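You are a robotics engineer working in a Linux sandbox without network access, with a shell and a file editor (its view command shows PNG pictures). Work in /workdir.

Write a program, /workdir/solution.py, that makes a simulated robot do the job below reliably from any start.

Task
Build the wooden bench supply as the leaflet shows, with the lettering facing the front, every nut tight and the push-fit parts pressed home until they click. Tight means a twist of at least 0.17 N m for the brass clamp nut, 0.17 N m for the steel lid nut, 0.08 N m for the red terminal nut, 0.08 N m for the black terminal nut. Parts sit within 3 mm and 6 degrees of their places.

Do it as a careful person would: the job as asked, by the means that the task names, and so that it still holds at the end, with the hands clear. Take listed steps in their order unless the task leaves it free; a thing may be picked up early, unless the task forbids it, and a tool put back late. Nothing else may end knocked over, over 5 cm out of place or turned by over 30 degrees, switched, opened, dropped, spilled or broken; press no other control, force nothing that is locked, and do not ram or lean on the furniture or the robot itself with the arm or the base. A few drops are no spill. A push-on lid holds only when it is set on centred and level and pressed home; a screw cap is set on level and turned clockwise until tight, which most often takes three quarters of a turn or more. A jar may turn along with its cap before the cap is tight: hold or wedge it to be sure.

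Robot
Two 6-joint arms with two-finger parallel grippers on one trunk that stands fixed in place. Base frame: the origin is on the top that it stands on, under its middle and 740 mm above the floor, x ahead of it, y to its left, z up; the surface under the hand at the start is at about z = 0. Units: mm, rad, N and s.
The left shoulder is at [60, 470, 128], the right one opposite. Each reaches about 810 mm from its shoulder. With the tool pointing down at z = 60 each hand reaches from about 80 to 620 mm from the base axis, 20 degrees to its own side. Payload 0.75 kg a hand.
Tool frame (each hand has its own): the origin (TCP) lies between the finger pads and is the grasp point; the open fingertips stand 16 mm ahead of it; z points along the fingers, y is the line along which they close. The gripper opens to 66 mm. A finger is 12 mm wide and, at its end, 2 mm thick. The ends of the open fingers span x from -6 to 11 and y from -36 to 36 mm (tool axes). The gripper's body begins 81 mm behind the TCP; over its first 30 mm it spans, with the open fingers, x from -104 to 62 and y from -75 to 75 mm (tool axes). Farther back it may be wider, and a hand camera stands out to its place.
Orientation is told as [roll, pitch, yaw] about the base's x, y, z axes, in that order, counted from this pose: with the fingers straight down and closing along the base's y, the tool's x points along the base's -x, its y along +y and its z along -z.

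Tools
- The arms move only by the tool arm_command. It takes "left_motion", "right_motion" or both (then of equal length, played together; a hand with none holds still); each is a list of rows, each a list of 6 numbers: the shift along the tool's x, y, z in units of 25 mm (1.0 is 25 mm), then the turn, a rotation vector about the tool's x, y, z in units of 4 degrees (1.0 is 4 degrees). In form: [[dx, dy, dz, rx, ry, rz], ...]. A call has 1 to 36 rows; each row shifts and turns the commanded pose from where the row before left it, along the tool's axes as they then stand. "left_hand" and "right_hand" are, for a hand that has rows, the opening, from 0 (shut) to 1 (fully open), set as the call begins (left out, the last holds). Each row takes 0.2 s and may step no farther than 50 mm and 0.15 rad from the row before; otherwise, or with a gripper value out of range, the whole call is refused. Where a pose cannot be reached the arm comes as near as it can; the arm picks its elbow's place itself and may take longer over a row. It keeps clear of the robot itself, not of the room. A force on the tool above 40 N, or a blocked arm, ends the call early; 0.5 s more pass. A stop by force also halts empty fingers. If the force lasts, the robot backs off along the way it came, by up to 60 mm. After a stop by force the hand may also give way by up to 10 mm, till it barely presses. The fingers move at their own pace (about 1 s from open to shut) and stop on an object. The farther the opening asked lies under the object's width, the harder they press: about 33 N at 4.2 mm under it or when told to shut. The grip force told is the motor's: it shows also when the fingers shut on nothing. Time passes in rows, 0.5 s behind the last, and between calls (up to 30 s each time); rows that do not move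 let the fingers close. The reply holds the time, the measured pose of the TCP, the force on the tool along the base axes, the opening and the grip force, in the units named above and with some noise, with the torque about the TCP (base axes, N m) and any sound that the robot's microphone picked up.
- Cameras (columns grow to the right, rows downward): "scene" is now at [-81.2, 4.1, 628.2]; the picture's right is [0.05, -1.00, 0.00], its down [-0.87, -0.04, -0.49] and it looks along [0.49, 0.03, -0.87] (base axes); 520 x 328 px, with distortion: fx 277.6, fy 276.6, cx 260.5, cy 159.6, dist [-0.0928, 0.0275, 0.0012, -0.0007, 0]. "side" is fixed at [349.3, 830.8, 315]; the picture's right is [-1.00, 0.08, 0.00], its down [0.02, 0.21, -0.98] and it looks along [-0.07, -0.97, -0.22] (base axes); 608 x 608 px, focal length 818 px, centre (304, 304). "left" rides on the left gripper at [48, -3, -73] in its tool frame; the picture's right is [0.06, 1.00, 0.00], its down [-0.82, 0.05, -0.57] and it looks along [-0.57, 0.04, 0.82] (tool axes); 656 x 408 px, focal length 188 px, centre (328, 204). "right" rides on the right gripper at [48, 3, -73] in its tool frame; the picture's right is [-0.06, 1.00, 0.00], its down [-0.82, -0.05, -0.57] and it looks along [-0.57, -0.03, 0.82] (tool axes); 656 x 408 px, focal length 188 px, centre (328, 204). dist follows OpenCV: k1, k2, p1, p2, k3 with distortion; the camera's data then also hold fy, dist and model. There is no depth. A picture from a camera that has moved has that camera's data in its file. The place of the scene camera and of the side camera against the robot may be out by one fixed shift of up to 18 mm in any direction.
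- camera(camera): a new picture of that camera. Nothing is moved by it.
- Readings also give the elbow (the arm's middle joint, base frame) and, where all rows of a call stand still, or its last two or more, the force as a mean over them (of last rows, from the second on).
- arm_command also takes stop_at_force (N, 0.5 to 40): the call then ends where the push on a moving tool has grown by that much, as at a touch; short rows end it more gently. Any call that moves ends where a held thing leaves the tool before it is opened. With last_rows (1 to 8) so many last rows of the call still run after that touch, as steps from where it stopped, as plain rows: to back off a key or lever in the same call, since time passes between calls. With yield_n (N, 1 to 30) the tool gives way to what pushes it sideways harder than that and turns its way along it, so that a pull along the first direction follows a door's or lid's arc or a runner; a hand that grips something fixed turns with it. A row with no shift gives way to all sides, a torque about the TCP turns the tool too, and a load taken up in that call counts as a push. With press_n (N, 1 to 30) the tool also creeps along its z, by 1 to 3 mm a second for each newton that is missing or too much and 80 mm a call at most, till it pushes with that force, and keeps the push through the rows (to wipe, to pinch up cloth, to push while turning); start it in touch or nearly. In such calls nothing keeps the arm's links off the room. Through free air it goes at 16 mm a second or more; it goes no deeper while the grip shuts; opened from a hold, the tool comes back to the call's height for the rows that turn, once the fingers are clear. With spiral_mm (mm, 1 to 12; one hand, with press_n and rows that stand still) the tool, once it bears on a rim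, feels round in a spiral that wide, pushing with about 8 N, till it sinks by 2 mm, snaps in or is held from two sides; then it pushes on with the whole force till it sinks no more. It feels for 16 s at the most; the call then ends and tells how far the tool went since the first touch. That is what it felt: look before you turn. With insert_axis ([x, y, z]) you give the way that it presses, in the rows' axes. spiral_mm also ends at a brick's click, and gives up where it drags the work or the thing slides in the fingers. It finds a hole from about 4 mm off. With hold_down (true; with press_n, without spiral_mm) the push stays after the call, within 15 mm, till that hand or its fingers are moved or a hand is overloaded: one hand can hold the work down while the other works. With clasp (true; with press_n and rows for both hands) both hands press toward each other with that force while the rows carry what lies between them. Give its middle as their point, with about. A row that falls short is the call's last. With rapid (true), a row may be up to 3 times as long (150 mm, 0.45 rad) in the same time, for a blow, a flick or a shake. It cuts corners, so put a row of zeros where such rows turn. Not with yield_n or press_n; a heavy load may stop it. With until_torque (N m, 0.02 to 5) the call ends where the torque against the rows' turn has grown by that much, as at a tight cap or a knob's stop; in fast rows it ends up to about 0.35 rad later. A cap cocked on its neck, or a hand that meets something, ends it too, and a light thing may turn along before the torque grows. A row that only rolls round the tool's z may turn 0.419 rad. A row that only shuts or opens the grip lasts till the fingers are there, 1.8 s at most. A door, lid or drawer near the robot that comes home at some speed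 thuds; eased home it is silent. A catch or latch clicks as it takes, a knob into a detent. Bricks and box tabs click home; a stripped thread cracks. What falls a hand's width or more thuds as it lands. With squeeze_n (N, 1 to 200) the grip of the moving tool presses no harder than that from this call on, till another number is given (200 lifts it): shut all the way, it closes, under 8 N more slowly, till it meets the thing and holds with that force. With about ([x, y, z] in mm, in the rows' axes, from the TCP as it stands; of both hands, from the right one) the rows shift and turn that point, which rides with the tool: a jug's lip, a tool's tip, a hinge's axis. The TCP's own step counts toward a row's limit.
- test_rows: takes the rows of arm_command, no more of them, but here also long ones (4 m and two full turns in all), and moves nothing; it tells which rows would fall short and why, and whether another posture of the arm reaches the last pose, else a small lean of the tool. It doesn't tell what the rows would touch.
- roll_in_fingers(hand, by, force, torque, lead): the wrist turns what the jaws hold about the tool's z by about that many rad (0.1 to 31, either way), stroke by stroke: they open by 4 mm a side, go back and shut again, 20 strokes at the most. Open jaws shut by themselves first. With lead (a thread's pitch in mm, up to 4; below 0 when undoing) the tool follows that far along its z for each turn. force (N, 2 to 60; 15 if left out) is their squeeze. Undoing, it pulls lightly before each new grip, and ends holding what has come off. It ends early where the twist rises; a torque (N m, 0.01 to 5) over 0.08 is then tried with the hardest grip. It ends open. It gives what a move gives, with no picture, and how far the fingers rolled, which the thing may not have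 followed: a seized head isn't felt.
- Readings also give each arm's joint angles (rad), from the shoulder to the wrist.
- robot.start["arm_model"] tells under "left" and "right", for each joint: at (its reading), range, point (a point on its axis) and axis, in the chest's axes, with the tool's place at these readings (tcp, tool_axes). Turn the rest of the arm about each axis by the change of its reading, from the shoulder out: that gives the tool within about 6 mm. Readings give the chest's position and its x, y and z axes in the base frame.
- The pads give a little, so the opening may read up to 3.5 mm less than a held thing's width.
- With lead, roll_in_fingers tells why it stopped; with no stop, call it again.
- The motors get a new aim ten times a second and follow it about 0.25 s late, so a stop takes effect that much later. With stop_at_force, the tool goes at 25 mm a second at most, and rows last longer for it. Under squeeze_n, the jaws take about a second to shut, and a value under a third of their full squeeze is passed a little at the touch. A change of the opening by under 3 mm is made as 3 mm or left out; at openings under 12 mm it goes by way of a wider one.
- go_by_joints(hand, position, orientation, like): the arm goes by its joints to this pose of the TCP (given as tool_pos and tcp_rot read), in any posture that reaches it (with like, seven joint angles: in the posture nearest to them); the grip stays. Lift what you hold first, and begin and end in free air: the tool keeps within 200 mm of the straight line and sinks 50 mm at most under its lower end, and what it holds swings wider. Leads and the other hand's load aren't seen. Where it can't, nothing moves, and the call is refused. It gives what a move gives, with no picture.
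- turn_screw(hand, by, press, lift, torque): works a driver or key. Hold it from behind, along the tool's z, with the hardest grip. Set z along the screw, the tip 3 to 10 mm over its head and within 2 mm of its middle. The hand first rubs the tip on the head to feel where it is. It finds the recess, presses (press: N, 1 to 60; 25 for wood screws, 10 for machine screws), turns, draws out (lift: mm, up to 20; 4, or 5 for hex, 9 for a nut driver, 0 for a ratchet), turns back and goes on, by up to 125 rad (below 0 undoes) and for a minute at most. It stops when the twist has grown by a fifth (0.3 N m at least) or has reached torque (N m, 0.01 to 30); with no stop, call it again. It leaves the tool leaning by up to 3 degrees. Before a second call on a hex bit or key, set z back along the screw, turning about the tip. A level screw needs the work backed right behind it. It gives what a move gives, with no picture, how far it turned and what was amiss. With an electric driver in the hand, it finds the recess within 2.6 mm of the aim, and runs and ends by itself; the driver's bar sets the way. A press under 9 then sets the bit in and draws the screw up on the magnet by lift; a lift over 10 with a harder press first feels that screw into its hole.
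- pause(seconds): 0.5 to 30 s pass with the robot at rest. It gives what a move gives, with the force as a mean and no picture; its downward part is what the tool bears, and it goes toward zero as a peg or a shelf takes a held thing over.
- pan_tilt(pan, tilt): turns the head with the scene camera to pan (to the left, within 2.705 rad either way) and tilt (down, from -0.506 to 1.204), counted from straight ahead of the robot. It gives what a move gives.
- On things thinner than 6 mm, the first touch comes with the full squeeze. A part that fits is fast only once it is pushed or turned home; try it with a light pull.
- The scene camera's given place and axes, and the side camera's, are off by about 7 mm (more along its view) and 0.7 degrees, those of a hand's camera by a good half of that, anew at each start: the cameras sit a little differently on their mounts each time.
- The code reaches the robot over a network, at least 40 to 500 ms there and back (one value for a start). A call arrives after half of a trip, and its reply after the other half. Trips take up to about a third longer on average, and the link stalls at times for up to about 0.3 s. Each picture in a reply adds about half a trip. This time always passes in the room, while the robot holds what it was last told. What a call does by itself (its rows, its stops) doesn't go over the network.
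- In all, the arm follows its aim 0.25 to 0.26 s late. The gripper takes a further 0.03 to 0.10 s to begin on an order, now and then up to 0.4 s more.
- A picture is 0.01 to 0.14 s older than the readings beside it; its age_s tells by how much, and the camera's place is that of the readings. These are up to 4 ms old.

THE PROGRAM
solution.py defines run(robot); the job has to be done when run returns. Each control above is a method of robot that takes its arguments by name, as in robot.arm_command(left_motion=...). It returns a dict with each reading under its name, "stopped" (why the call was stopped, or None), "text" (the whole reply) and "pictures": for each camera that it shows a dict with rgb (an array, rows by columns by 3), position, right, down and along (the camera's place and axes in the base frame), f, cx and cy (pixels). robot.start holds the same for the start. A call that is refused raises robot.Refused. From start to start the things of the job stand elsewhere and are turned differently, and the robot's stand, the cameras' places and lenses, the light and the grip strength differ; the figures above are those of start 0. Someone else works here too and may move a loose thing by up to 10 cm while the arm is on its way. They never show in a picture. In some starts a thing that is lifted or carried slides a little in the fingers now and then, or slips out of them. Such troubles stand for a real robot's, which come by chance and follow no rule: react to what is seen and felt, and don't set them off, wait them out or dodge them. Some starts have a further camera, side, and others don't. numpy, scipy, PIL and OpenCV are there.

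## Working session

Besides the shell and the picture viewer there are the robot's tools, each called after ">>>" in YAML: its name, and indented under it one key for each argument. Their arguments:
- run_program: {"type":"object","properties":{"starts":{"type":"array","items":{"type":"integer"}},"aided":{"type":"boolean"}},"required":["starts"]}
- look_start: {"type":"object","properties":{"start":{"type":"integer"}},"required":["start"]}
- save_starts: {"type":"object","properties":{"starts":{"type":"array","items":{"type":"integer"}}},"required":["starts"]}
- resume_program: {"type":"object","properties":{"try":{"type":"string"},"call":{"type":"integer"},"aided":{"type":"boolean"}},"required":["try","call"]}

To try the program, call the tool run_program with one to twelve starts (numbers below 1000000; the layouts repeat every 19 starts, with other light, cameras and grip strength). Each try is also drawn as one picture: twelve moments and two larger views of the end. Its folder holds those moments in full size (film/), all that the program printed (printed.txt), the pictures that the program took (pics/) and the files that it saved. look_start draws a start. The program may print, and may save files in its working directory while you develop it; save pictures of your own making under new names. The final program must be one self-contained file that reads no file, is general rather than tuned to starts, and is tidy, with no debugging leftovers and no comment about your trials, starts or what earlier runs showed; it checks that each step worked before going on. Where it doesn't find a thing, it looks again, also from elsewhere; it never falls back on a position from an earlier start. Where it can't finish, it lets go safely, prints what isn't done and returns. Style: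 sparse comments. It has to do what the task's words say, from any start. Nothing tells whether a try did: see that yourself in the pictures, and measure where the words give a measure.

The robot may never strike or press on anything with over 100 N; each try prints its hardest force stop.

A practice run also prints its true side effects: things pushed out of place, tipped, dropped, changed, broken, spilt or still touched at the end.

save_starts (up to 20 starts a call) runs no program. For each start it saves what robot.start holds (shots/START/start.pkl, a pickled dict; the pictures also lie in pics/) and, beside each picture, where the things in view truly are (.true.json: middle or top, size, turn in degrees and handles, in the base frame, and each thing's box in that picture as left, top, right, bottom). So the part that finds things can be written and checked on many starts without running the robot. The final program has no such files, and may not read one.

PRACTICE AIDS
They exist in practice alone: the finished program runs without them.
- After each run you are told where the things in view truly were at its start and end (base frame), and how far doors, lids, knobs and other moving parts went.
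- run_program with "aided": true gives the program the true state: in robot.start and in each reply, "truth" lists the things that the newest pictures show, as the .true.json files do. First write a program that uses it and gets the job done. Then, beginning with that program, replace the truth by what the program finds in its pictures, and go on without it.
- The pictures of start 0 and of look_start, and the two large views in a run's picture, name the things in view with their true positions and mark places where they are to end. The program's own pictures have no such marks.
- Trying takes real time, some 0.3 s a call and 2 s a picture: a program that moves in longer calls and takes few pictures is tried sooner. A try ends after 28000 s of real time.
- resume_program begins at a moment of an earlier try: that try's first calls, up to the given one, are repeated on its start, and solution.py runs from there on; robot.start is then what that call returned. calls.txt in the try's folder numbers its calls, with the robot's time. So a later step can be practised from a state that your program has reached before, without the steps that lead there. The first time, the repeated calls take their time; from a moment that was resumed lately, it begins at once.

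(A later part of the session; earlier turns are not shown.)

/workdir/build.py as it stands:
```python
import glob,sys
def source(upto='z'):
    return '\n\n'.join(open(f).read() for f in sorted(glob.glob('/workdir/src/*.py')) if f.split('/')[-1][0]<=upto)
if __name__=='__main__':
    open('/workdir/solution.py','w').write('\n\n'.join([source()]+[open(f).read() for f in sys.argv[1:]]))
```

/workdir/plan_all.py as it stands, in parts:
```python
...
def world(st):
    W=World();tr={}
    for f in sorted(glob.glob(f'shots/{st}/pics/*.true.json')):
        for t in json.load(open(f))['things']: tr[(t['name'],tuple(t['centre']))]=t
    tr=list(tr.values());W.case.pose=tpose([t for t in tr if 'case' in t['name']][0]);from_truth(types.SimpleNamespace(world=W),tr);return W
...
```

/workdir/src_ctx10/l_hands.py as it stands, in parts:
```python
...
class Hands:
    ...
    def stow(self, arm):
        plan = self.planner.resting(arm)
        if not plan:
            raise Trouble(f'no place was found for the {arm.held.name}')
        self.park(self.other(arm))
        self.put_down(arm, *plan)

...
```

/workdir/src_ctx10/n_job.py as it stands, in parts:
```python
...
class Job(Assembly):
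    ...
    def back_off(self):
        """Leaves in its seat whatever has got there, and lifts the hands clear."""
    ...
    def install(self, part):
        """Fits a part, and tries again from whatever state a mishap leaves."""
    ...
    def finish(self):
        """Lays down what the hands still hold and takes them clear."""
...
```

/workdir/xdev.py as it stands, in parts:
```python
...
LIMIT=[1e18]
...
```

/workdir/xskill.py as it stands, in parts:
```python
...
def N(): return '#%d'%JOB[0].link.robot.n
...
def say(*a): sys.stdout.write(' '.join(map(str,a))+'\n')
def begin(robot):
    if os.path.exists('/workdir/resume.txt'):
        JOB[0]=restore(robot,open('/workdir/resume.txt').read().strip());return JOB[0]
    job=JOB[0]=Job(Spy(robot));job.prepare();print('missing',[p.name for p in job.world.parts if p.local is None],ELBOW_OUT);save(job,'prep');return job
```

```bash
cd /workdir && cat e10.py && cat xdev.py && cat res.sh nt.sh && cat src/e_models.py | sed -n 1,147p
```

```text
def tr2(job):
    r=job.link.robot;r.camera(camera='scene');U={t['name'][:7]:t for t in r.truth if 'disc' in t['name'] or 'board' in t['name']}
    if len(U)<2: return list(U)
    a,b=U['steel c'],U['green r'];return '%.1f'%norm(np.array(a['centre'])-b['centre']),a['tilt'],b['tilt']
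def rock_out(job,arm):
    save(job,'both');start=arm.pose;g=job.other(arm);g0=g.pose
    def rep(tag): note(N(),tag,'moved',g6(np.eye(4),inv(start)@arm.pose),'giver',g6(g0,g.pose)[:3],'F',(arm.get('ft_force')@arm.pose[:3,:3]).round(),'T',(arm.get('wrist_torque')@arm.pose[:3,:3]*100).round(),arm.get('finger_gap'),g.get('finger_gap'),tr2(job))
    rep('clasped')
    for k in(1,2): arm.line(backed(start,4*k),3.0,free=False);rep('pull')
    for k in range(2,14):
        arm.line(backed(start,min(4*k,12+2*k)-12)@spin(X,min(4*k,20)*(-1)**k)@shift(z=-12),3.0,free=False);rep('rock');job.link.picture(arm.hand)
    arm.line(backed(start,60),4.0);rep('out')
Job.rock_out=rock_out
def run(robot):
    job=begin(robot);LIMIT[0]=time.time()+900
    p=job.world.parts[1];say('wedged',job.world.wedged(p),(inv(job.world.part('board').pose)@p.pose)[:3,3] if p.local is not None else None)
    try:
        arm=job.take(p);say('held',arm.hand);job.stow(arm);job.take(p);say('taken from the table')
    except Exception as e: say(N(),type(e).__name__,e,'' if isinstance(e,(Trouble,Overtime)) else traceback.format_exc()[-400:])
np.set_printoptions(precision=1,suppress=True,linewidth=200)
import pickle,os,re,time
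NAMES={'transformer':'ring transformer','disc':'steel clamp disc','brass nut':'brass clamp nut','board':'green regulator board','heat sink':'finned heat sink','capacitor':'blue smoothing capacitor','back panel':'black back panel','front panel':'cream front panel','lid':'plywood supply lid','lid nut':'steel lid nut','voltmeter':'black panel voltmeter','outlet':'blue charging outlet','switch':'red rocker switch','knob':'white voltage knob','case':'plywood supply case'}
def pack(v,tag):
    return dict(tag=tag,h=v.arm.hand,png=cv2.imencode('.png',v.rgb)[1],gains=np.ones(3),pose=v.pose,tool=v.tool,gap=v.gap,f=v.f,centre=v.centre)
def g6(A,B): return gap6(A,B)*[1,1,1,1/DEG,1/DEG,1/DEG]
class Overtime(Exception): pass
LIMIT=[1e18]
class Spy:
    def __init__(s,robot,n=0): s.r,s.n,s.start,s.Refused,s.truth,s.log=robot,n,robot.start,robot.Refused,robot.start.get('truth',[]),open('log.txt','w');s.rec=open('rec.pkl','wb')
    def __getattr__(s,k):
        def f(**a):
            if time.time()>LIMIT[0]: raise Overtime()
            s.n+=1;r=getattr(s.r,k)(**a)
            if k!='camera': pickle.dump((s.n,k,a,{x:y for x,y in r.items() if x not in('pictures','truth','text')}),s.rec);s.rec.flush()
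            if r.get('truth'):
                s.truth=r['truth']
                for t in s.truth:
                    if 'case' in t['name']:
                        c=np.r_[t['centre'][:2],t['yaw']]
                        if 'c' in vars(s) and abs(c-s.c).max()>1.5: note('   ! case moved',c-s.c,'by call',s.n);abs(c-s.c).max()>8 and print('   ! case moved',c-s.c,'by call',s.n)
                        if 'c' not in vars(s) or abs(c-s.c).max()>1.5: s.c=c
            if re.search('crack|thud',r['text']): print('  #',s.n,extra(r)[-60:])
            if k!='camera': s.log.write(f"#{s.n} {k} { {x:(len(y) if x.endswith('motion') else y) for x,y in a.items()} }\n{r['text']}\n");s.log.flush()
            return r
        return f
def extra(r): return ' | '.join(l for l in r['text'].split('\n') if not re.match(r'(time_s|left[_ ]|right[_ ]|chest|head pan|stops so far|$)',l))
def note(*a):
    with open('notes.txt','a') as f: print(*a,file=f)
SHOTS=[0]
def shot(name,views,items,size=330):
    ims=[]
    for view in views:
        uvs=[view.project(apply(T,Outline(view,s,T,(),1.5).points)) for s,T in items]
        u=uvs[0] if len(uvs[0]) else np.array([[0,0],view.size]);c=(u.min(0)+u.max(0))/2;r=max((u.max(0)-u.min(0)).max()/2+14,30);k=size/2/r
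        im=cv2.warpAffine(np.clip(view.rgb[...,::-1],0,255).astype(np.uint8),np.array([[-k,0,size/2+c[0]*k],[0,-k,size/2+c[1]*k]]),(size,size),flags=cv2.INTER_CUBIC)
        for j,uv in enumerate(uvs):
            for p in np.rint((c-uv)*k+size/2).astype(int):
                if 0<=p.min() and p.max()<size: im[p[1],p[0]]=[(0,255,255),(255,0,255),(255,255,0)][j%3]
        for col,w in(((0,0,0),3),((255,255,255),1)): cv2.putText(im,name,(3,14),0,.45,col,w)
        ims.append(im)
    SHOTS[0]+=1;os.makedirs('o',exist_ok=True);cv2.imwrite(f'o/{SHOTS[0]:03d}_{name.split()[0]}.png',np.hstack(ims))
def save(job,tag):
    ids={id(t):k for k,t in enumerate(job.world.things+job.arms)}
    pickle.dump(dict(n=job.link.robot.n,arms=[{k:v for k,v in vars(a).items() if k not in('link','held','hold')} for a in job.arms],held=[ids.get(id(a.held)) for a in job.arms],holds=[a.hold and vars(a.hold) for a in job.arms],
        things=[(ids.get(id(t.parent)),{k:v for k,v in vars(t).items() if k in('local','done','turn','fast','last_seen')}) for t in job.world.things],elbow=dict(ELBOW_OUT),start=job.world.case_start,
        leaflet=[(s.low,s.high) for t in job.world.things if t.name=='leaflet' for s in t.shape.solids]),open(f'ck_{tag}.pkl','wb'));note('ck',tag,job.link.robot.n)
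def load_job(job,d):
    job.world.case_start=d.get('start',d['things'][0][1]['local'])
    if d['leaflet']: job.world.add_fixture('leaflet',[Solid(a,b,WHITE) for a,b in d['leaflet']])
    allt=job.world.things+job.arms;ELBOW_OUT.update(d['elbow'])
    for a,v,h,g in zip(job.arms,d['arms'],d['held'],d['holds']):
        vars(a).update(v);a.held=None if h is None else allt[h]
        if g:
            a.hold=Grip.__new__(Grip);vars(a.hold).update(g)
            if h is not None and hasattr(allt[h],'seat'): a.hold=next((k for k in seat_grips(allt[h]) if np.allclose(k.pose,a.hold.pose)),a.hold)
    for t,(p,v) in zip(job.world.things,d['things']): vars(t).update(v);t.parent=None if p is None else allt[p]
    return job
def restore(robot,path):
    d=pickle.load(open(path,'rb'));spy=Spy(robot,d['n']);spy.start=dict(robot.start,pictures={h:spy.camera(camera=h)['pictures'][h] for h in SIDE})
    if 'left_tool_pos' not in spy.start: spy.start=dict(spy.pause(seconds=.5),pictures=spy.start['pictures'])
    return load_job(Job(spy),d)
def tpose(t): return shift(*t['centre'][:2])@spin(Z,t['yaw'])
def from_truth(job,tr):
    W=job.world;tr=list(tr)
    for p in W.parts:
        t=next((t for t in tr if t['name']==NAMES.get(p.name)),None)
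        if t is None: continue
        tr.remove(t);T=tpose(t)@shift(z=t['foot_top_z'][0])
        p.pose=T@{'board':shift(z=1.6),'lid':shift(z=7),'voltmeter':shift(z=14),'heat sink':shift(z=9)@spin(X,103)@shift(z=-12.5),'capacitor':shift(0,12.5,11)@spin(X,90),
          'switch':shift(z=7.7)@spin(Y,-82),'outlet':shift(0,-2,7.8)@spin(X,79)}.get(p.name,np.eye(4))
        if p.name=='front panel': W.rack.pose=tpose(t)
    for p in W.parts:
        if p.name in('heat sink','capacitor','switch','outlet') and p.local is not None:
            T=p.nearest_rest(p.pose);p.pose=raised(T,min(W.support(p,T),6))
def true_in_case(job,name):
    r=job.link.robot;r.camera(camera='scene');c=[t for t in r.truth if t['name']==NAMES['case']][0]
    return [(apply(inv(tpose(c)),t['centre']).round(1).tolist(),'yaw',round(wrap(t['yaw']-c['yaw'])),'tilt',t['tilt'],t['foot_top_z']) for t in r.truth if t['name']==NAMES[name]],c['centre'][:2],c['yaw']
def part(job,name,k=0): return [p for p in job.world.parts if p.name==name][k]
#!/bin/bash
# res.sh run tag script : resume from a checkpoint
cd /workdir; p=$(ls -d runs/$1* | tail -1); echo /workdir/$p/ck_$2.pkl > resume.txt; python3 build.py xdev.py xskill.py $3
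python3 -c "
import pickle;print('$p'[5:],pickle.load(open('$p/ck_$2.pkl','rb'))['n'])"
#!/bin/bash
# nt.sh run from to [filter-out]
awk -v a=$2 -v b=$3 '{if (match($0,/^#[0-9]+/)) n=substr($0,2,RLENGTH-1)+0; if(n>=a&&n<=b) print}' /workdir/runs/*$1/notes.txt | grep -v "${4:-^ck}" | sed 's/  */ /g; s/\[ /[/g; s/-0\. /0 /g; s/\. / /g; s/\.\]/]/g' | cut -c1-120
# ---------------------------------------------------------------- the kit, in mm and rgb

LOOKS = []


def material(*looks, spread=1.0):
    """A material by its colours from shade to glare; a single colour stands for a matt one."""
    looks = np.float32(looks)
    LOOKS.append((looks if len(looks) > 1 else looks * np.float32([[0.45], [1], [1.45]]), spread))
    return len(LOOKS) - 1


MAT_COLOUR = (120, 150, 130)
MAT, PINE = material(MAT_COLOUR, spread=0.5), material((182, 136, 90))
FOAM, CREAM = material((70, 71, 76), spread=0.65), material((190, 180, 152))
WOOD = material((24, 15, 9), (55, 34, 21), (150, 103, 70), (232, 144, 100), (165, 128, 108), (76, 62, 46))
BLACK = material((14, 15, 14), (48, 48, 49), (86, 86, 86), spread=0.8)
WHITE = material((78, 80, 78), (205, 202, 197), (255, 255, 255), spread=0.7)
STEEL = material((90, 102, 97), (58, 70, 65), (60, 61, 65), (112, 112, 118), (191, 190, 197), (255, 255, 255), spread=0.65)
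BRASS = material((62, 58, 24), (165, 128, 55), (218, 172, 75), (255, 222, 105), (255, 255, 160), (255, 255, 255), (208, 216, 150),
                 (180, 168, 85))
COPPER = material((50, 30, 11), (111, 62, 32), (165, 93, 50), (238, 156, 96))
RED = material((65, 20, 17), (185, 50, 45), (250, 66, 60), (250, 105, 98))
BLUE = material((18, 35, 66), (38, 66, 124), (59, 101, 196), (95, 132, 235))
NAVY = material((18, 23, 40), (38, 43, 70), (52, 57, 96), (95, 102, 135))
GREEN = material((12, 34, 22), (22, 66, 42), (44, 116, 77), (82, 152, 112), (130, 195, 158), (54, 88, 66), (20, 36, 26))
HOLE = material((14, 9, 5), (45, 38, 26), (100, 88, 72))
DISPLAY = material((38, 20, 22), (70, 42, 43), (130, 68, 66))
SIDES = (-1, 1)
UPRIGHT, ON_SIDE, UPSIDE_DOWN = np.eye(4), spin(X, 90), spin(X, 180)


@functools.lru_cache(None)
def fingers(gap):
    knee = rectangle(-18.0, 17.2, 4.7, 23.2)
    one = [prism(knee, -29, 16.5, BLACK, rectangle(-1.3, 8.9, 0, 0.9)),
           prism(rectangle(-27.2, 17, 7.3, 27), -54, -29, BLACK, knee),
           rod(15.5, -51.5, 13, -27.5, -6, BLACK, weight=0).moved(spin(X, 90)),
           box(-21, 20.5, 6, 27, -79, -54, BLACK, weight=0)]
    one = [s.moved(shift(y=gap / 2)) for s in one]
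    return Shape(one + [s.moved(np.diag([1.0, -1, 1, 1])) for s in one], matt=True)


@functools.lru_cache(None)
def gripper_body():
    s = [box(x, x + 11, -78, 78, -105, -79, BLACK) for x in range(-22, 22, 11)]
    s += [box(x, x + 14, -21, 21, -100, -72, BLACK) for x in range(22, 64, 14)]
    s += [box(x, x + 11, -35, 35, -140, -100, BLACK) for x in range(-110, 22, 11)]
    return Shape(s + [box(-25, 25, -30, 30, -215, -140, BLACK)])


def post(x, y, r, z0, z1, colour=STEEL, tip=1.0):
    return [rod(x, y, r, z0, z1 - 3 * tip, colour, n=12), rod(x, y, r, z1 - 3 * tip, z1, colour, top=r - tip, n=12)]


def case_solids():
    s = [box(-75, 75, -85, 85, 4, 12, WOOD), box(-60, 60, -70, 70, 0, 4, BLACK, weight=0), rod(0, 42, 27, 12, 13, BLACK, n=32),
         rod(0, 42, 7, 13, 30, WHITE), rod(0, 42, 2.6, 30, 57, STEEL, n=12)]
    for k in SIDES:
        s += [box(70 * k, 75 * k, -85, 85, 12, 72, WOOD), box(66 * k, 70 * k, -77.2, 77.2, 12, 72, WOOD),
              rod(54 * k, 62, 3.6, 12, 70.5, BRASS, n=12), *post(54 * k, 62, 2.5, 70.5, 92.3)]
        s += [box(66 * k, 70 * k, 80.8 * j, 85 * j, 12, 72, WOOD) for j in SIDES]
        s += [rod(46 * k, y, 3.5, 12, 21, WHITE, n=12) for y in (-24, -48)] + [rod(46 * k, 12 * k - 36, 1.6, 21, 27, STEEL, n=8, weight=0)]
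    return s


def lid_solids():
    s, x = [], -75
    for x0, x1, half in ((-58.1, -13.2, 13.1), (-2.1, 18.15, 6.1), (37.2, 50.5, 9.5)):
        s += [box(x, x0, -85, 85, -6, 0, WOOD), box(x0, x1, -85, -12 - half, -6, 0, WOOD), box(x0, x1, half - 12, 85, -6, 0, WOOD)]
        x = x1
    s += [box(x, 75, -85, 85, -6, 0, WOOD), box(-29.5, 29.5, 28.75, 40.25, 17.7, 27.7, PINE)]
    for k in SIDES:
        s += [decal(circle(54 * k, 62, 2.7, 12), 0, HOLE), box(20.4 * k, 29.5 * k, 29.5, 39.5, 0, 17.7, PINE)]
    for x, colour in ((-48, RED), (-8, BLACK)):
        s += [rod(x, -58, 8.7, 0, 4, colour), rod(x, -58, 2.3, 4, 14.3, BRASS, n=12)]
    return s + [rod(44, -58, 5, 0, 2, STEEL, n=12), rod(44, -58, 2.5, 2, 13.8, STEEL, n=12)]


def board_solids():
    a = np.linspace(-36, 36, 5) * DEG
    s = [box(-52, 52, -21, 21, -1.6, 0, GREEN), box(-4.8, 4.8, -18.7, -3.3, 0, 14, BLUE), box(-4.7, 4.7, 5.3, 16.8, 0, 4.9, BLACK),
         decal(np.r_[[(-22, 0)], np.c_[-22 - 15.3 * np.cos(a), 15.3 * np.sin(a)]], 0, WHITE)]
    s += [decal(circle(46 * k, 12 * k, 2.1, 10), 0, HOLE, weight=0.5) for k in SIDES]
    return s + [decal(circle(x, 0, 1, 8), 0, HOLE, 2, weight=0.5) for x in (-27, -17, 11, 37)]


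def sink_solids():
    s = [box(-16, 16, -4, 0, 0, 30, STEEL), box(-5, 5, -8.5, -4, 3, 17, BLACK, weight=0.3)]
    s += [box(7.6 * k - 0.8, 7.6 * k + 0.8, 0, 8.7, 0, 30, STEEL) for k in range(-2, 3)]
    return s + [rod(13 * k, 0, 0.8, -5, 0, STEEL, n=8) for k in SIDES]


def capacitor_solids():
    a = np.linspace(-24, 24, 4) * DEG
    s = [rod(0, 0, 11, 0, 28.8, NAVY, n=24), rod(0, 0, 11, 28.8, 30, NAVY, top=10.3, n=24), decal(circle(0, 0, 8.28), 30, STEEL),
         prism(11.2 * np.c_[-np.cos(a), np.sin(a)], 1, 28.8, WHITE)]
    return s + [rod(5 * k, 0, 0.8, -5, 0, STEEL, n=8) for k in SIDES]


def plug_solids(cap, body, colour):
    """A part that clicks into the lid; cap and body are half width, half depth and height."""
    (a, b, high), (c, d, low) = cap, body
    return [box(-a, a, -b, b, 0, high, colour), box(-c, c, -d, d, 1.2 - low, 0, BLACK),
            prism(rectangle(1.2 - c, c - 1.2, 1.2 - d, d - 1.2), -low, 1.2 - low, BLACK, rectangle(-c, c, -d, d))]


def switch_solids():
    rocker = np.array(rectangle(-6, 6, -9, 9))
    return plug_solids((8, 11, 7.8), (6.3, 9.5, 12), RED) + [Solid(np.c_[rocker, [7] * 4], np.c_[rocker, (8.2, 8.2, 12, 12)], RED)]


def voltmeter_solids():
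    return plug_solids((24.3, 14.9, 8.7), (22.2, 13, 14), BLACK) + [
        decal(rectangle(-21, 21, -10, 10), 8.7, DISPLAY, weight=0.3), decal(rectangle(-21.1, 21.1, -14.1, -11.05), 8.7, WHITE)]


def nut_solids(r, foot, height, colour):
    return [rod(0, 0, 0.55 * r, 0, foot, colour, weight=0), rod(0, 0, r, foot, height, colour), decal(circle(0, 0, 2.65, 12), height, HOLE)]


def knob_solids():
    return [rod(0, 0, 10.85, 0, 17, WHITE), decal(circle(0, 0, 3, 12), 0, HOLE).moved(UPSIDE_DOWN)]


def transformer_solids():
    return [rod(0, 0, 25, 0, 3.3, COPPER, top=28.3, n=28), rod(0, 0, 28.3, 3.3, 25.9, COPPER, n=28),
            rod(0, 0, 28.3, 25.9, 30, COPPER, top=24.7, n=28), decal(circle(0, 0, 10.3), 30, HOLE, weight=0.7)]


def disc_solids():
    return [rod(0, 0, 21.6, 0, 2.2, STEEL, n=28), rod(0, 0, 9.6, 2.2, 4, STEEL, weight=0.5), decal(circle(0, 0, 3.1, 12), 4, HOLE)]


def rack_solids():
    s = [box(-57.3, 57.3, -179, 60, 0, 6, PINE), box(-57, 2, -238, -179, 0, 6, PINE), box(-47.7, 47.7, -146.6, -122.7, 6, 16, FOAM),
         rod(-28, -209, 10, 6, 16, PINE, weight=0)]
    for k in SIDES:
        s += [box(27 * k, 36 * k, -76.6, -43, 6, 18, PINE)] + [box(-42.5, 42.5, y + 1.7 * k, y + 9 * k, 6, 22, PINE) for y in (0, 45)]
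    return s


def stand_solids():
    """The robot's own camera post and arm bases."""
    mast = Solid(np.c_[circle(0, 0, 24), [110] * 20], np.c_[circle(-170, 0, 24), [620] * 20], BLACK)
    return [mast, rod(0, 0, 50, 0, 45, BLACK), rod(0, 0, 36, 45, 110, BLACK),
            *(rod(60, 470 * k, r, 0, z, BLACK) for k in SIDES for r, z in ((108, 14), (75, 170)))]
```

```bash
cd /workdir && ls runs | tail -14; for d in runs/036*; do echo $d; cat $d/sum.txt | cut -c1-110; done | head -70; nproc; free -m
```

```text
034_start50
034_start53
035_start57
035_start65
036_start76
036_start77
036_start78
036_start79
036_start80
036_start81
036_start82
036_start83
037_start89
037_start96
runs/036_start76
#138 transformer  true -1 0 -0 yaw - tilt 0 76s
#171 disc  true -1 0 -0 yaw - tilt 0 77s
#280 brass nut  true 0 0 -0 yaw - tilt 0 308s stroke8
#321 board  true -0 -0 0 yaw 0 tilt 1 73s
#373 heat sink snap true -0 0 -0 yaw 0 tilt 0 87s
#438 capacitor snap true -1 0 -0 yaw 1 tilt 0 128s press1
#505 back panel  true 0 0 0 yaw 0 tilt 1 h60 184s press1
#572 front panel  true 1 -0 0 yaw 0 tilt 0 h60 180s press1
#613 lid  true 2 -1 0 yaw 0 tilt 0 70s
#700 lid nut TROUBLE the lid nut slipped out of the fingers
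#819 lid nut TROUBLE the lid nut slipped out of the fingers
runs/036_start77
#142 transformer  true -1 0 -0 yaw - tilt 0 80s
#184 disc TROUBLE no grip was found for the disc
#192 disc TROUBLE no grip was found for the disc
#200 disc TROUBLE no grip was found for the disc
#208 disc TROUBLE no grip was found for the disc
#216 disc TROUBLE no grip was found for the disc
#224 disc TROUBLE no grip was found for the disc
#232 disc TROUBLE no grip was found for the disc
runs/036_start78
#174 transformer  true -0 0 -0 yaw - tilt 0 88s press1
#215 disc  true -0 0 -0 yaw - tilt 0 94s
#352 brass nut  true -0 0 -0 yaw - tilt 0 321s fetch2 put_down1 stroke8
#435 board  true 0 -0 1 yaw 0 tilt 2 132s press2
#489 heat sink snap true -1 0 -0 yaw 0 tilt 0 80s
#544 capacitor TROUBLE the capacitor is not on its seat
#602 capacitor TROUBLE the capacitor was not found
#660 capacitor TROUBLE the capacitor was not found
#718 capacitor TROUBLE the capacitor was not found
#776 capacitor TROUBLE the capacitor was not found
#834 capacitor TROUBLE the capacitor was not found
#892 capacitor TROUBLE the capacitor was not found
runs/036_start79
#165 transformer  true -0 0 -0 yaw - tilt 0 96s
#222 disc  true -1 1 -0 yaw - tilt 0 87s
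#351 brass nut  true 0 0 -0 yaw - tilt 0 294s stroke8
#407 board  true -0 -0 0 yaw -1 tilt 1 81s
#480 heat sink snap true -0 -0 -0 yaw -1 tilt 0 104s
#592 capacitor TROUBLE the capacitor is not on its seat
#686 capacitor TROUBLE the capacitor is not on its seat
#798 capacitor TROUBLE the capacitor is not on its seat
#855 capacitor TROUBLE the capacitor was not found
#913 capacitor TROUBLE the capacitor was not found
#971 capacitor TROUBLE the capacitor was not found
#1029 capacitor TROUBLE the capacitor was not found
runs/036_start80
#158 transformer  true -0 0 -0 yaw - tilt 0 93s
#222 disc  true 0 1 -0 yaw - tilt 0 85s
#377 brass nut  true 0 0 -0 yaw - tilt 0 317s fetch3 put_down1 find1 stroke8
#598 board  true 1 -0 0 yaw 0 tilt 1 580s probe17
#654 heat sink snap true 1 -0 -0 yaw 0 tilt 0 93s
#710 capacitor TROUBLE the capacitor is not on its seat
#768 capacitor TROUBLE the capacitor was not found
#847 capacitor TROUBLE the capacitor is not on its seat
#905 capacitor TROUBLE the capacitor was not found
#963 capacitor TROUBLE the capacitor was not found
#1021 capacitor TROUBLE the capacitor was not found
#1079 capacitor TROUBLE the capacitor was not found
runs/036_start81
#145 transformer  true -1 -1 -0 yaw - tilt 0 77s
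#197 disc  true -1 0 -0 yaw - tilt 0 92s press1
#323 brass nut  true 0 0 -0 yaw - tilt 0 339s stroke8
#416 board  true -0 -0 -1 yaw 0 tilt 1 214s probe5
#470 heat sink snap true -0 0 -0 yaw 0 tilt 0 88s
#532 capacitor TROUBLE the capacitor is not on its seat
#591 capacitor TROUBLE the capacitor was not found
#649 capacitor TROUBLE the capacitor was not found
#707 capacitor TROUBLE the capacitor was not found
2
               total        used        free      shared  buff/cache   available
Mem:            3984         307        3747          13         106        3676
Swap:              0           0           0
```

```bash
cd /workdir && cat > e9.py <<'E'
SKIP=()
def run(robot):
    t0=time.time();job=begin(robot);bad=[]
    for k,p in enumerate(job.world.parts):
        if not p.done and k not in SKIP:
            LIMIT[0]=min(time.time()+900,t0+6000)
            try: job.install(p)
            except Exception as e:
                bad.append(p.name);say(N(),p.name,type(e).__name__,'' if isinstance(e,(Trouble,Overtime)) else traceback.format_exc()[-400:])
                if len(bad)>2 or p.name=='lid' or time.time()>t0+6000: return
                LIMIT[0]=time.time()+200
                try:
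                    job.back_off()
                    for a in job.arms:
                        if a.held: job.stow(a)
                except Exception as e: say('cannot go on',e);return
                job.link.awaited=None
    LIMIT[0]=1e18;job.finish();say('end %.0f s'%(time.time()-t0),N(),bad)
E
rm -f resume.txt; python3 build.py xdev.py xskill.py e9.py && python3 -c "import solution"
```

```text
(no output)
```

>>> run_program:
  starts: [114,116,117,118,119,120,121,122]
  aided: true

```text
start 114: the program ran to its end; ended at 2541 s after 1282 calls; force stops 0; side effects: none; picture: runs/038_start114/film.png
truly, at the start (base frame, mm): plywood supply case middle [278.0, -5.0, 46.0], turned -94.0 degrees; ring transformer middle [138.0, 317.0, 15.0], turned -79.0 degrees; steel clamp disc middle [223.0, 221.0, 18.0], turned -90.0 degrees; green regulator board middle [450.0, 2.0, 17.0], turned 12.0 degrees; cream front panel middle [433.0, 193.0, 36.0], turned -90.0 degrees; black back panel middle [478.0, 193.0, 36.0], turned -90.0 degrees; plywood supply lid middle [360.0, -185.0, 17.0], turned -91.0 degrees; brass clamp nut middle [314.0, 103.0, 8.0], turned -92.0 degrees; blue smoothing capacitor middle [403.0, 278.0, 11.0], turned 75.0 degrees; finned heat sink middle [303.0, 274.0, 9.0], turned -49.0 degrees; steel lid nut middle [459.0, 71.0, 8.0], turned -81.0 degrees; steel lid nut middle [416.0, -30.0, 8.0], turned -125.0 degrees; black panel voltmeter middle [363.0, -355.0, 12.0], turned -114.0 degrees; red rocker switch middle [273.0, -322.0, 8.0], turned 151.0 degrees; blue charging outlet middle [154.0, -74.0, 8.0], turned -159.0 degrees; white voltage knob middle [150.0, -363.0, 9.0], turned 122.0 degrees
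truly, at the end (base frame, mm): plywood supply case middle [281.0, -5.0, 46.0], turned -96.0 degrees; ring transformer middle [323.0, -10.0, 28.0], turned -85.0 degrees; steel clamp disc middle [323.0, -9.0, 45.0], turned -103.0 degrees; green regulator board middle [246.0, -1.0, 28.0], turned -96.0 degrees; cream front panel middle [203.0, 4.0, 42.0], turned -96.0 degrees; black back panel middle [360.0, -13.0, 42.0], turned -96.0 degrees; plywood supply lid middle [281.0, -4.0, 89.0], turned -96.0 degrees; brass clamp nut middle [323.0, -9.0, 55.0], turned 84.0 degrees; blue smoothing capacitor middle [248.0, 21.0, 35.0], turned -97.0 degrees; finned heat sink middle [243.0, -25.0, 35.0], turned -97.0 degrees; steel lid nut middle [349.0, 42.0, 86.0], turned 30.0 degrees; steel lid nut middle [337.0, -65.0, 86.0], turned 65.0 degrees; black panel voltmeter middle [273.0, 33.0, 76.0], turned -97.0 degrees; red rocker switch middle [264.0, -46.0, 78.0], turned -96.0 degrees; blue charging outlet middle [268.0, -10.0, 77.0], turned -96.0 degrees; white voltage knob middle [218.0, -41.0, 89.0], turned 146.0 degrees
end 3805 s #1282 []

start 116: the program ran to its end; ended at 2532 s after 1469 calls; force stops 0; side effects: none; picture: runs/038_start116/film.png
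truly, at the start (base frame, mm): plywood supply case middle [335.0, -59.0, 46.0], turned -89.0 degrees; ring transformer middle [138.0, -23.0, 15.0], turned -125.0 degrees; steel clamp disc middle [273.0, 171.0, 18.0], turned -90.0 degrees; green regulator board middle [379.0, 262.0, 8.0], turned 98.0 degrees; cream front panel middle [483.0, 144.0, 36.0], turned -90.0 degrees; black back panel middle [528.0, 144.0, 36.0], turned -90.0 degrees; plywood supply lid middle [439.0, -286.0, 17.0], turned 134.0 degrees; brass clamp nut middle [321.0, 53.0, 8.0], turned -92.0 degrees; blue smoothing capacitor middle [220.0, 227.0, 11.0], turned 53.0 degrees; finned heat sink middle [416.0, 58.0, 9.0], turned 179.0 degrees; steel lid nut middle [469.0, -116.0, 8.0], turned 95.0 degrees; steel lid nut middle [494.0, -26.0, 8.0], turned 37.0 degrees; black panel voltmeter middle [138.0, -154.0, 12.0], turned 170.0 degrees; red rocker switch middle [84.0, -257.0, 8.0], turned 71.0 degrees; blue charging outlet middle [155.0, -213.0, 8.0], turned -60.0 degrees; white voltage knob middle [525.0, -109.0, 9.0], turned -29.0 degrees
truly, at the end (base frame, mm): plywood supply case middle [321.0, -85.0, 46.0], turned -98.0 degrees; ring transformer middle [362.0, -90.0, 28.0], turned -152.0 degrees; steel clamp disc middle [363.0, -91.0, 45.0], turned 47.0 degrees; green regulator board middle [286.0, -80.0, 28.0], turned -98.0 degrees; cream front panel middle [243.0, -74.0, 42.0], turned -98.0 degrees; black back panel middle [400.0, -95.0, 42.0], turned -98.0 degrees; plywood supply lid middle [322.0, -84.0, 89.0], turned -98.0 degrees; brass clamp nut middle [363.0, -90.0, 55.0], turned -54.0 degrees; blue smoothing capacitor middle [289.0, -58.0, 35.0], turned -99.0 degrees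; finned heat sink middle [282.0, -104.0, 35.0], turned -98.0 degrees; steel lid nut middle [376.0, -146.0, 86.0], turned -160.0 degrees; steel lid nut middle [390.0, -39.0, 86.0], turned 170.0 degrees; black panel voltmeter middle [315.0, -47.0, 76.0], turned -98.0 degrees; red rocker switch middle [304.0, -126.0, 78.0], turned -98.0 degrees; blue charging outlet middle [309.0, -91.0, 77.0], turned -98.0 degrees; white voltage knob middle [258.0, -120.0, 89.0], turned -5.0 degrees
end 3730 s #1469 []

start 117: the program ran to its end; ended at 3216 s after 1914 calls; force stops 0; side effects: none; picture: runs/038_start117/film.png
truly, at the start (base frame, mm): plywood supply case middle [335.0, 50.0, 46.0], turned -85.0 degrees; ring transformer middle [188.0, 86.0, 15.0], turned -100.0 degrees; steel clamp disc middle [277.0, 308.0, 18.0], turned -92.0 degrees; green regulator board middle [177.0, 235.0, 8.0], turned -12.0 degrees; cream front panel middle [486.0, 273.0, 36.0], turned -92.0 degrees; black back panel middle [531.0, 272.0, 36.0], turned -92.0 degrees; plywood supply lid middle [399.0, -144.0, 17.0], turned -91.0 degrees; brass clamp nut middle [297.0, 169.0, 8.0], turned -73.0 degrees; blue smoothing capacitor middle [443.0, 207.0, 15.0], turned -26.0 degrees; finned heat sink middle [208.0, 170.0, 9.0], turned -89.0 degrees; steel lid nut middle [463.0, 124.0, 8.0], turned -54.0 degrees; steel lid nut middle [485.0, 0.0, 8.0], turned -89.0 degrees; black panel voltmeter middle [268.0, -382.0, 12.0], turned 164.0 degrees; red rocker switch middle [246.0, -128.0, 8.0], turned -122.0 degrees; blue charging outlet middle [264.0, -264.0, 8.0], turned -74.0 degrees; white voltage knob middle [362.0, -305.0, 9.0], turned 52.0 degrees
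truly, at the end (base frame, mm): plywood supply case middle [332.0, 19.0, 46.0], turned -91.0 degrees; ring transformer middle [374.0, 20.0, 28.0], turned -104.0 degrees; steel clamp disc middle [374.0, 20.0, 45.0], turned -134.0 degrees; green regulator board middle [296.0, 20.0, 28.0], turned -91.0 degrees; cream front panel middle [253.0, 20.0, 42.0], turned -91.0 degrees; black back panel middle [411.0, 19.0, 42.0], turned -91.0 degrees; plywood supply lid middle [333.0, 20.0, 89.0], turned -90.0 degrees; brass clamp nut middle [374.0, 19.0, 55.0], turned 59.0 degrees; blue smoothing capacitor middle [297.0, 42.0, 35.0], turned -91.0 degrees; finned heat sink middle [296.0, -4.0, 35.0], turned -91.0 degrees; steel lid nut middle [394.0, -35.0, 86.0], turned -65.0 degrees; steel lid nut middle [395.0, 73.0, 86.0], turned -156.0 degrees; black panel voltmeter middle [321.0, 56.0, 76.0], turned -90.0 degrees; red rocker switch middle [321.0, -24.0, 78.0], turned -91.0 degrees; blue charging outlet middle [321.0, 12.0, 77.0], turned 90.0 degrees; white voltage knob middle [275.0, -24.0, 89.0], turned 80.0 degrees
#1441 lid nut Overtime 
end 4835 s #1914 ['lid nut']

start 118: the program ran to its end; ended at 3473 s after 1561 calls; force stops 0; side effects: none; picture: runs/038_start118/film.png
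truly, at the start (base frame, mm): plywood supply case middle [331.0, -64.0, 46.0], turned -92.0 degrees; ring transformer middle [151.0, -17.0, 15.0], turned -96.0 degrees; steel clamp disc middle [273.0, 171.0, 18.0], turned -90.0 degrees; green regulator board middle [486.0, -106.0, 18.0], turned 67.0 degrees; cream front panel middle [483.0, 143.0, 36.0], turned -90.0 degrees; black back panel middle [528.0, 143.0, 36.0], turned -90.0 degrees; plywood supply lid middle [440.0, -276.0, 17.0], turned -179.0 degrees; brass clamp nut middle [385.0, 55.0, 8.0], turned -99.0 degrees; blue smoothing capacitor middle [180.0, 191.0, 11.0], turned 143.0 degrees; finned heat sink middle [266.0, 250.0, 9.0], turned 165.0 degrees; steel lid nut middle [480.0, 5.0, 8.0], turned -13.0 degrees; steel lid nut middle [462.0, -134.0, 8.0], turned -162.0 degrees; black panel voltmeter middle [93.0, -309.0, 12.0], turned 26.0 degrees; red rocker switch middle [227.0, -468.0, 8.0], turned -69.0 degrees; blue charging outlet middle [197.0, -162.0, 8.0], turned -141.0 degrees; white voltage knob middle [186.0, -228.0, 9.0], turned 73.0 degrees
truly, at the end (base frame, mm): plywood supply case middle [320.0, -72.0, 46.0], turned -89.0 degrees; ring transformer middle [362.0, -72.0, 28.0], turned -110.0 degrees; steel clamp disc middle [362.0, -71.0, 45.0], turned -124.0 degrees; green regulator board middle [284.0, -73.0, 28.0], turned -89.0 degrees; cream front panel middle [241.0, -74.0, 42.0], turned -89.0 degrees; black back panel middle [399.0, -70.0, 42.0], turned -89.0 degrees; plywood supply lid middle [319.0, -73.0, 89.0], turned -89.0 degrees; brass clamp nut middle [362.0, -71.0, 55.0], turned -36.0 degrees; blue smoothing capacitor middle [284.0, -51.0, 35.0], turned -89.0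 degrees; finned heat sink middle [285.0, -97.0, 35.0], turned -89.0 degrees; steel lid nut middle [381.0, -17.0, 86.0], turned 106.0 degrees; steel lid nut middle [383.0, -125.0, 86.0], turned -30.0 degrees; black panel voltmeter middle [306.0, -37.0, 76.0], turned -89.0 degrees; red rocker switch middle [308.0, -117.0, 78.0], turned -88.0 degrees; blue charging outlet middle [307.0, -81.0, 77.0], turned -88.0 degrees; white voltage knob middle [262.0, -118.0, 89.0], turned 75.0 degrees
end 4793 s #1561 []

start 119: the program ran to its end; ended at 3493 s after 2045 calls; force stops 0; side effects: none; picture: runs/038_start119/film.png
truly, at the start (base frame, mm): plywood supply case middle [266.0, -36.0, 46.0], turned -88.0 degrees; ring transformer middle [121.0, 315.0, 15.0], turned -114.0 degrees; steel clamp disc middle [235.0, 213.0, 18.0], turned -91.0 degrees; green regulator board middle [125.0, 198.0, 8.0], turned -2.0 degrees; cream front panel middle [445.0, 181.0, 36.0], turned -91.0 degrees; black back panel middle [490.0, 180.0, 36.0], turned -91.0 degrees; plywood supply lid middle [396.0, -236.0, 17.0], turned -91.0 degrees; brass clamp nut middle [345.0, 82.0, 8.0], turned -170.0 degrees; blue smoothing capacitor middle [483.0, -25.0, 11.0], turned -45.0 degrees; finned heat sink middle [387.0, 287.0, 9.0], turned 76.0 degrees; steel lid nut middle [458.0, 61.0, 8.0], turned 24.0 degrees; steel lid nut middle [434.0, -91.0, 8.0], turned 120.0 degrees; black panel voltmeter middle [160.0, -356.0, 12.0], turned 1.0 degrees; red rocker switch middle [132.0, -79.0, 8.0], turned -154.0 degrees; blue charging outlet middle [256.0, -358.0, 8.0], turned 1.0 degrees; white voltage knob middle [426.0, 15.0, 9.0], turned -159.0 degrees
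truly, at the end (base frame, mm): plywood supply case middle [269.0, -32.0, 46.0], turned -87.0 degrees; ring transformer middle [311.0, -31.0, 28.0], turned 23.0 degrees; steel clamp disc middle [310.0, -30.0, 45.0], turned -112.0 degrees; green regulator board middle [234.0, -34.0, 29.0], turned -87.0 degrees; cream front panel middle [190.0, -37.0, 42.0], turned -87.0 degrees; black back panel middle [389.0, -21.0, 8.0], turned -102.0 degrees; plywood supply lid middle [268.0, -33.0, 89.0], turned -87.0 degrees; brass clamp nut middle [311.0, -30.0, 55.0], turned 3.0 degrees; blue smoothing capacitor middle [203.0, -56.0, 30.0], turned -87.0 degrees; finned heat sink middle [236.0, -58.0, 36.0], turned -86.0 degrees; steel lid nut middle [334.0, -83.0, 86.0], turned -25.0 degrees; steel lid nut middle [327.0, 25.0, 86.0], turned -75.0 degrees; black panel voltmeter middle [160.0, -356.0, 12.0], turned 1.0 degrees; red rocker switch middle [132.0, -79.0, 8.0], turned -154.0 degrees; blue charging outlet middle [256.0, -41.0, 77.0], turned 93.0 degrees; white voltage knob middle [443.0, 11.0, 9.0], turned -160.0 degrees
#876 capacitor Trouble 
#1347 back panel Trouble 
#2045 voltmeter Trouble

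start 120: the program ran to its end; ended at 3147 s after 1784 calls; force stops 0; side effects: none; picture: runs/038_start120/film.png
truly, at the start (base frame, mm): plywood supply case middle [355.0, -65.0, 46.0], turned -95.0 degrees; ring transformer middle [182.0, 78.0, 15.0], turned -131.0 degrees; steel clamp disc middle [268.0, 190.0, 18.0], turned -91.0 degrees; green regulator board middle [424.0, 268.0, 11.0], turned -97.0 degrees; cream front panel middle [478.0, 159.0, 36.0], turned -91.0 degrees; black back panel middle [523.0, 158.0, 36.0], turned -91.0 degrees; plywood supply lid middle [385.0, -293.0, 17.0], turned -179.0 degrees; brass clamp nut middle [229.0, -16.0, 8.0], turned -72.0 degrees; blue smoothing capacitor middle [293.0, 258.0, 11.0], turned -127.0 degrees; finned heat sink middle [273.0, 104.0, 9.0], turned -40.0 degrees; steel lid nut middle [484.0, -79.0, 8.0], turned 9.0 degrees; steel lid nut middle [531.0, -51.0, 8.0], turned -76.0 degrees; black panel voltmeter middle [148.0, -199.0, 12.0], turned 113.0 degrees; red rocker switch middle [437.0, -441.0, 8.0], turned 96.0 degrees; blue charging outlet middle [239.0, -245.0, 8.0], turned -151.0 degrees; white voltage knob middle [89.0, -216.0, 9.0], turned 84.0 degrees
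truly, at the end (base frame, mm): plywood supply case middle [334.0, -100.0, 46.0], turned -103.0 degrees; ring transformer middle [375.0, -109.0, 28.0], turned -132.0 degrees; steel clamp disc middle [375.0, -108.0, 45.0], turned 102.0 degrees; green regulator board middle [299.0, -91.0, 28.0], turned -103.0 degrees; cream front panel middle [257.0, -82.0, 42.0], turned -103.0 degrees; black back panel middle [519.0, 158.0, 36.0], turned -91.0 degrees; plywood supply lid middle [334.0, -101.0, 89.0], turned -102.0 degrees; brass clamp nut middle [375.0, -109.0, 55.0], turned 98.0 degrees; blue smoothing capacitor middle [304.0, -70.0, 35.0], turned -102.0 degrees; finned heat sink middle [294.0, -115.0, 35.0], turned -103.0 degrees; steel lid nut middle [406.0, -60.0, 86.0], turned -141.0 degrees; steel lid nut middle [383.0, -166.0, 86.0], turned 44.0 degrees; black panel voltmeter middle [330.0, -63.0, 76.0], turned -103.0 degrees; red rocker switch middle [313.0, -141.0, 78.0], turned -103.0 degrees; blue charging outlet middle [321.0, -106.0, 77.0], turned -102.0 degrees; white voltage knob middle [268.0, -131.0, 89.0], turned 72.0 degrees
#778 back panel Trouble 
#1148 lid nut Overtime 
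end 4494 s #1784 ['back panel', 'lid nut']

start 121: the program ran to its end; ended at 3010 s after 1558 calls; force stops 0; side effects: none; picture: runs/038_start121/film.png
truly, at the start (base frame, mm): plywood supply case middle [301.0, -66.0, 46.0], turned -89.0 degrees; ring transformer middle [153.0, 69.0, 15.0], turned -88.0 degrees; steel clamp disc middle [245.0, 185.0, 18.0], turned -87.0 degrees; green regulator board middle [130.0, 174.0, 8.0], turned -130.0 degrees; cream front panel middle [456.0, 170.0, 36.0], turned -87.0 degrees; black back panel middle [501.0, 173.0, 36.0], turned -87.0 degrees; plywood supply lid middle [396.0, -333.0, 17.0], turned -88.0 degrees; brass clamp nut middle [238.0, 64.0, 8.0], turned 22.0 degrees; blue smoothing capacitor middle [191.0, 267.0, 11.0], turned -45.0 degrees; finned heat sink middle [259.0, 234.0, 9.0], turned 3.0 degrees; steel lid nut middle [384.0, 40.0, 8.0], turned 89.0 degrees; steel lid nut middle [375.0, -204.0, 8.0], turned -78.0 degrees; black panel voltmeter middle [227.0, -265.0, 12.0], turned 16.0 degrees; red rocker switch middle [305.0, -218.0, 8.0], turned -47.0 degrees; blue charging outlet middle [115.0, -353.0, 8.0], turned 114.0 degrees; white voltage knob middle [54.0, -68.0, 9.0], turned -142.0 degrees
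truly, at the end (base frame, mm): plywood supply case middle [300.0, -62.0, 46.0], turned -95.0 degrees; ring transformer middle [342.0, -66.0, 28.0], turned -104.0 degrees; steel clamp disc middle [342.0, -65.0, 45.0], turned -101.0 degrees; green regulator board middle [264.0, -60.0, 28.0], turned -95.0 degrees; cream front panel middle [221.0, -56.0, 42.0], turned -95.0 degrees; black back panel middle [379.0, -68.0, 42.0], turned -95.0 degrees; plywood supply lid middle [300.0, -63.0, 89.0], turned -94.0 degrees; brass clamp nut middle [342.0, -65.0, 55.0], turned 143.0 degrees; blue smoothing capacitor middle [266.0, -38.0, 35.0], turned -95.0 degrees; finned heat sink middle [262.0, -83.0, 35.0], turned -95.0 degrees; steel lid nut middle [357.0, -121.0, 86.0], turned -128.0 degrees; steel lid nut middle [366.0, -13.0, 86.0], turned 61.0 degrees; black panel voltmeter middle [291.0, -26.0, 76.0], turned -95.0 degrees; red rocker switch middle [285.0, -106.0, 78.0], turned -94.0 degrees; blue charging outlet middle [287.0, -70.0, 77.0], turned -95.0 degrees; white voltage knob middle [239.0, -103.0, 89.0], turned -28.0 degrees
end 4606 s #1558 []

start 122: the program ran to its end; ended at 2555 s after 1418 calls; force stops 0; side effects: none; picture: runs/038_start122/film.png
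truly, at the start (base frame, mm): plywood supply case middle [190.0, -75.0, 46.0], turned 90.0 degrees; ring transformer middle [109.0, 58.0, 15.0], turned -107.0 degrees; steel clamp disc middle [203.0, 164.0, 18.0], turned -89.0 degrees; green regulator board middle [325.0, 120.0, 24.0], turned 155.0 degrees; cream front panel middle [413.0, 141.0, 36.0], turned -89.0 degrees; black back panel middle [458.0, 142.0, 36.0], turned -89.0 degrees; plywood supply lid middle [372.0, -378.0, 17.0], turned 164.0 degrees; brass clamp nut middle [276.0, 33.0, 8.0], turned -116.0 degrees; blue smoothing capacitor middle [551.0, 118.0, 11.0], turned 32.0 degrees; finned heat sink middle [218.0, 265.0, 9.0], turned 122.0 degrees; steel lid nut middle [346.0, -92.0, 8.0], turned 100.0 degrees; steel lid nut middle [427.0, -155.0, 8.0], turned 115.0 degrees; black panel voltmeter middle [231.0, -441.0, 12.0], turned 20.0 degrees; red rocker switch middle [253.0, -232.0, 8.0], turned 82.0 degrees; blue charging outlet middle [106.0, -325.0, 8.0], turned -74.0 degrees; white voltage knob middle [33.0, -273.0, 9.0], turned -63.0 degrees
truly, at the end (base frame, mm): plywood supply case middle [189.0, -70.0, 46.0], turned 88.0 degrees; ring transformer middle [147.0, -69.0, 28.0], turned -125.0 degrees; steel clamp disc middle [147.0, -69.0, 45.0], turned -121.0 degrees; green regulator board middle [225.0, -71.0, 28.0], turned 88.0 degrees; cream front panel middle [268.0, -73.0, 42.0], turned 88.0 degrees; black back panel middle [110.0, -67.0, 42.0], turned -92.0 degrees; plywood supply lid middle [189.0, -70.0, 89.0], turned 88.0 degrees; brass clamp nut middle [147.0, -68.0, 55.0], turned 32.0 degrees; blue smoothing capacitor middle [225.0, -93.0, 35.0], turned 88.0 degrees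; finned heat sink middle [226.0, -47.0, 35.0], turned 88.0 degrees; steel lid nut middle [125.0, -122.0, 86.0], turned -109.0 degrees; steel lid nut middle [129.0, -14.0, 86.0], turned -85.0 degrees; black panel voltmeter middle [200.0, -106.0, 76.0], turned 88.0 degrees; red rocker switch middle [203.0, -26.0, 78.0], turned 87.0 degrees; blue charging outlet middle [201.0, -62.0, 77.0], turned -92.0 degrees; white voltage knob middle [249.0, -28.0, 89.0], turned -76.0 degrees
end 3828 s #1418 []
```

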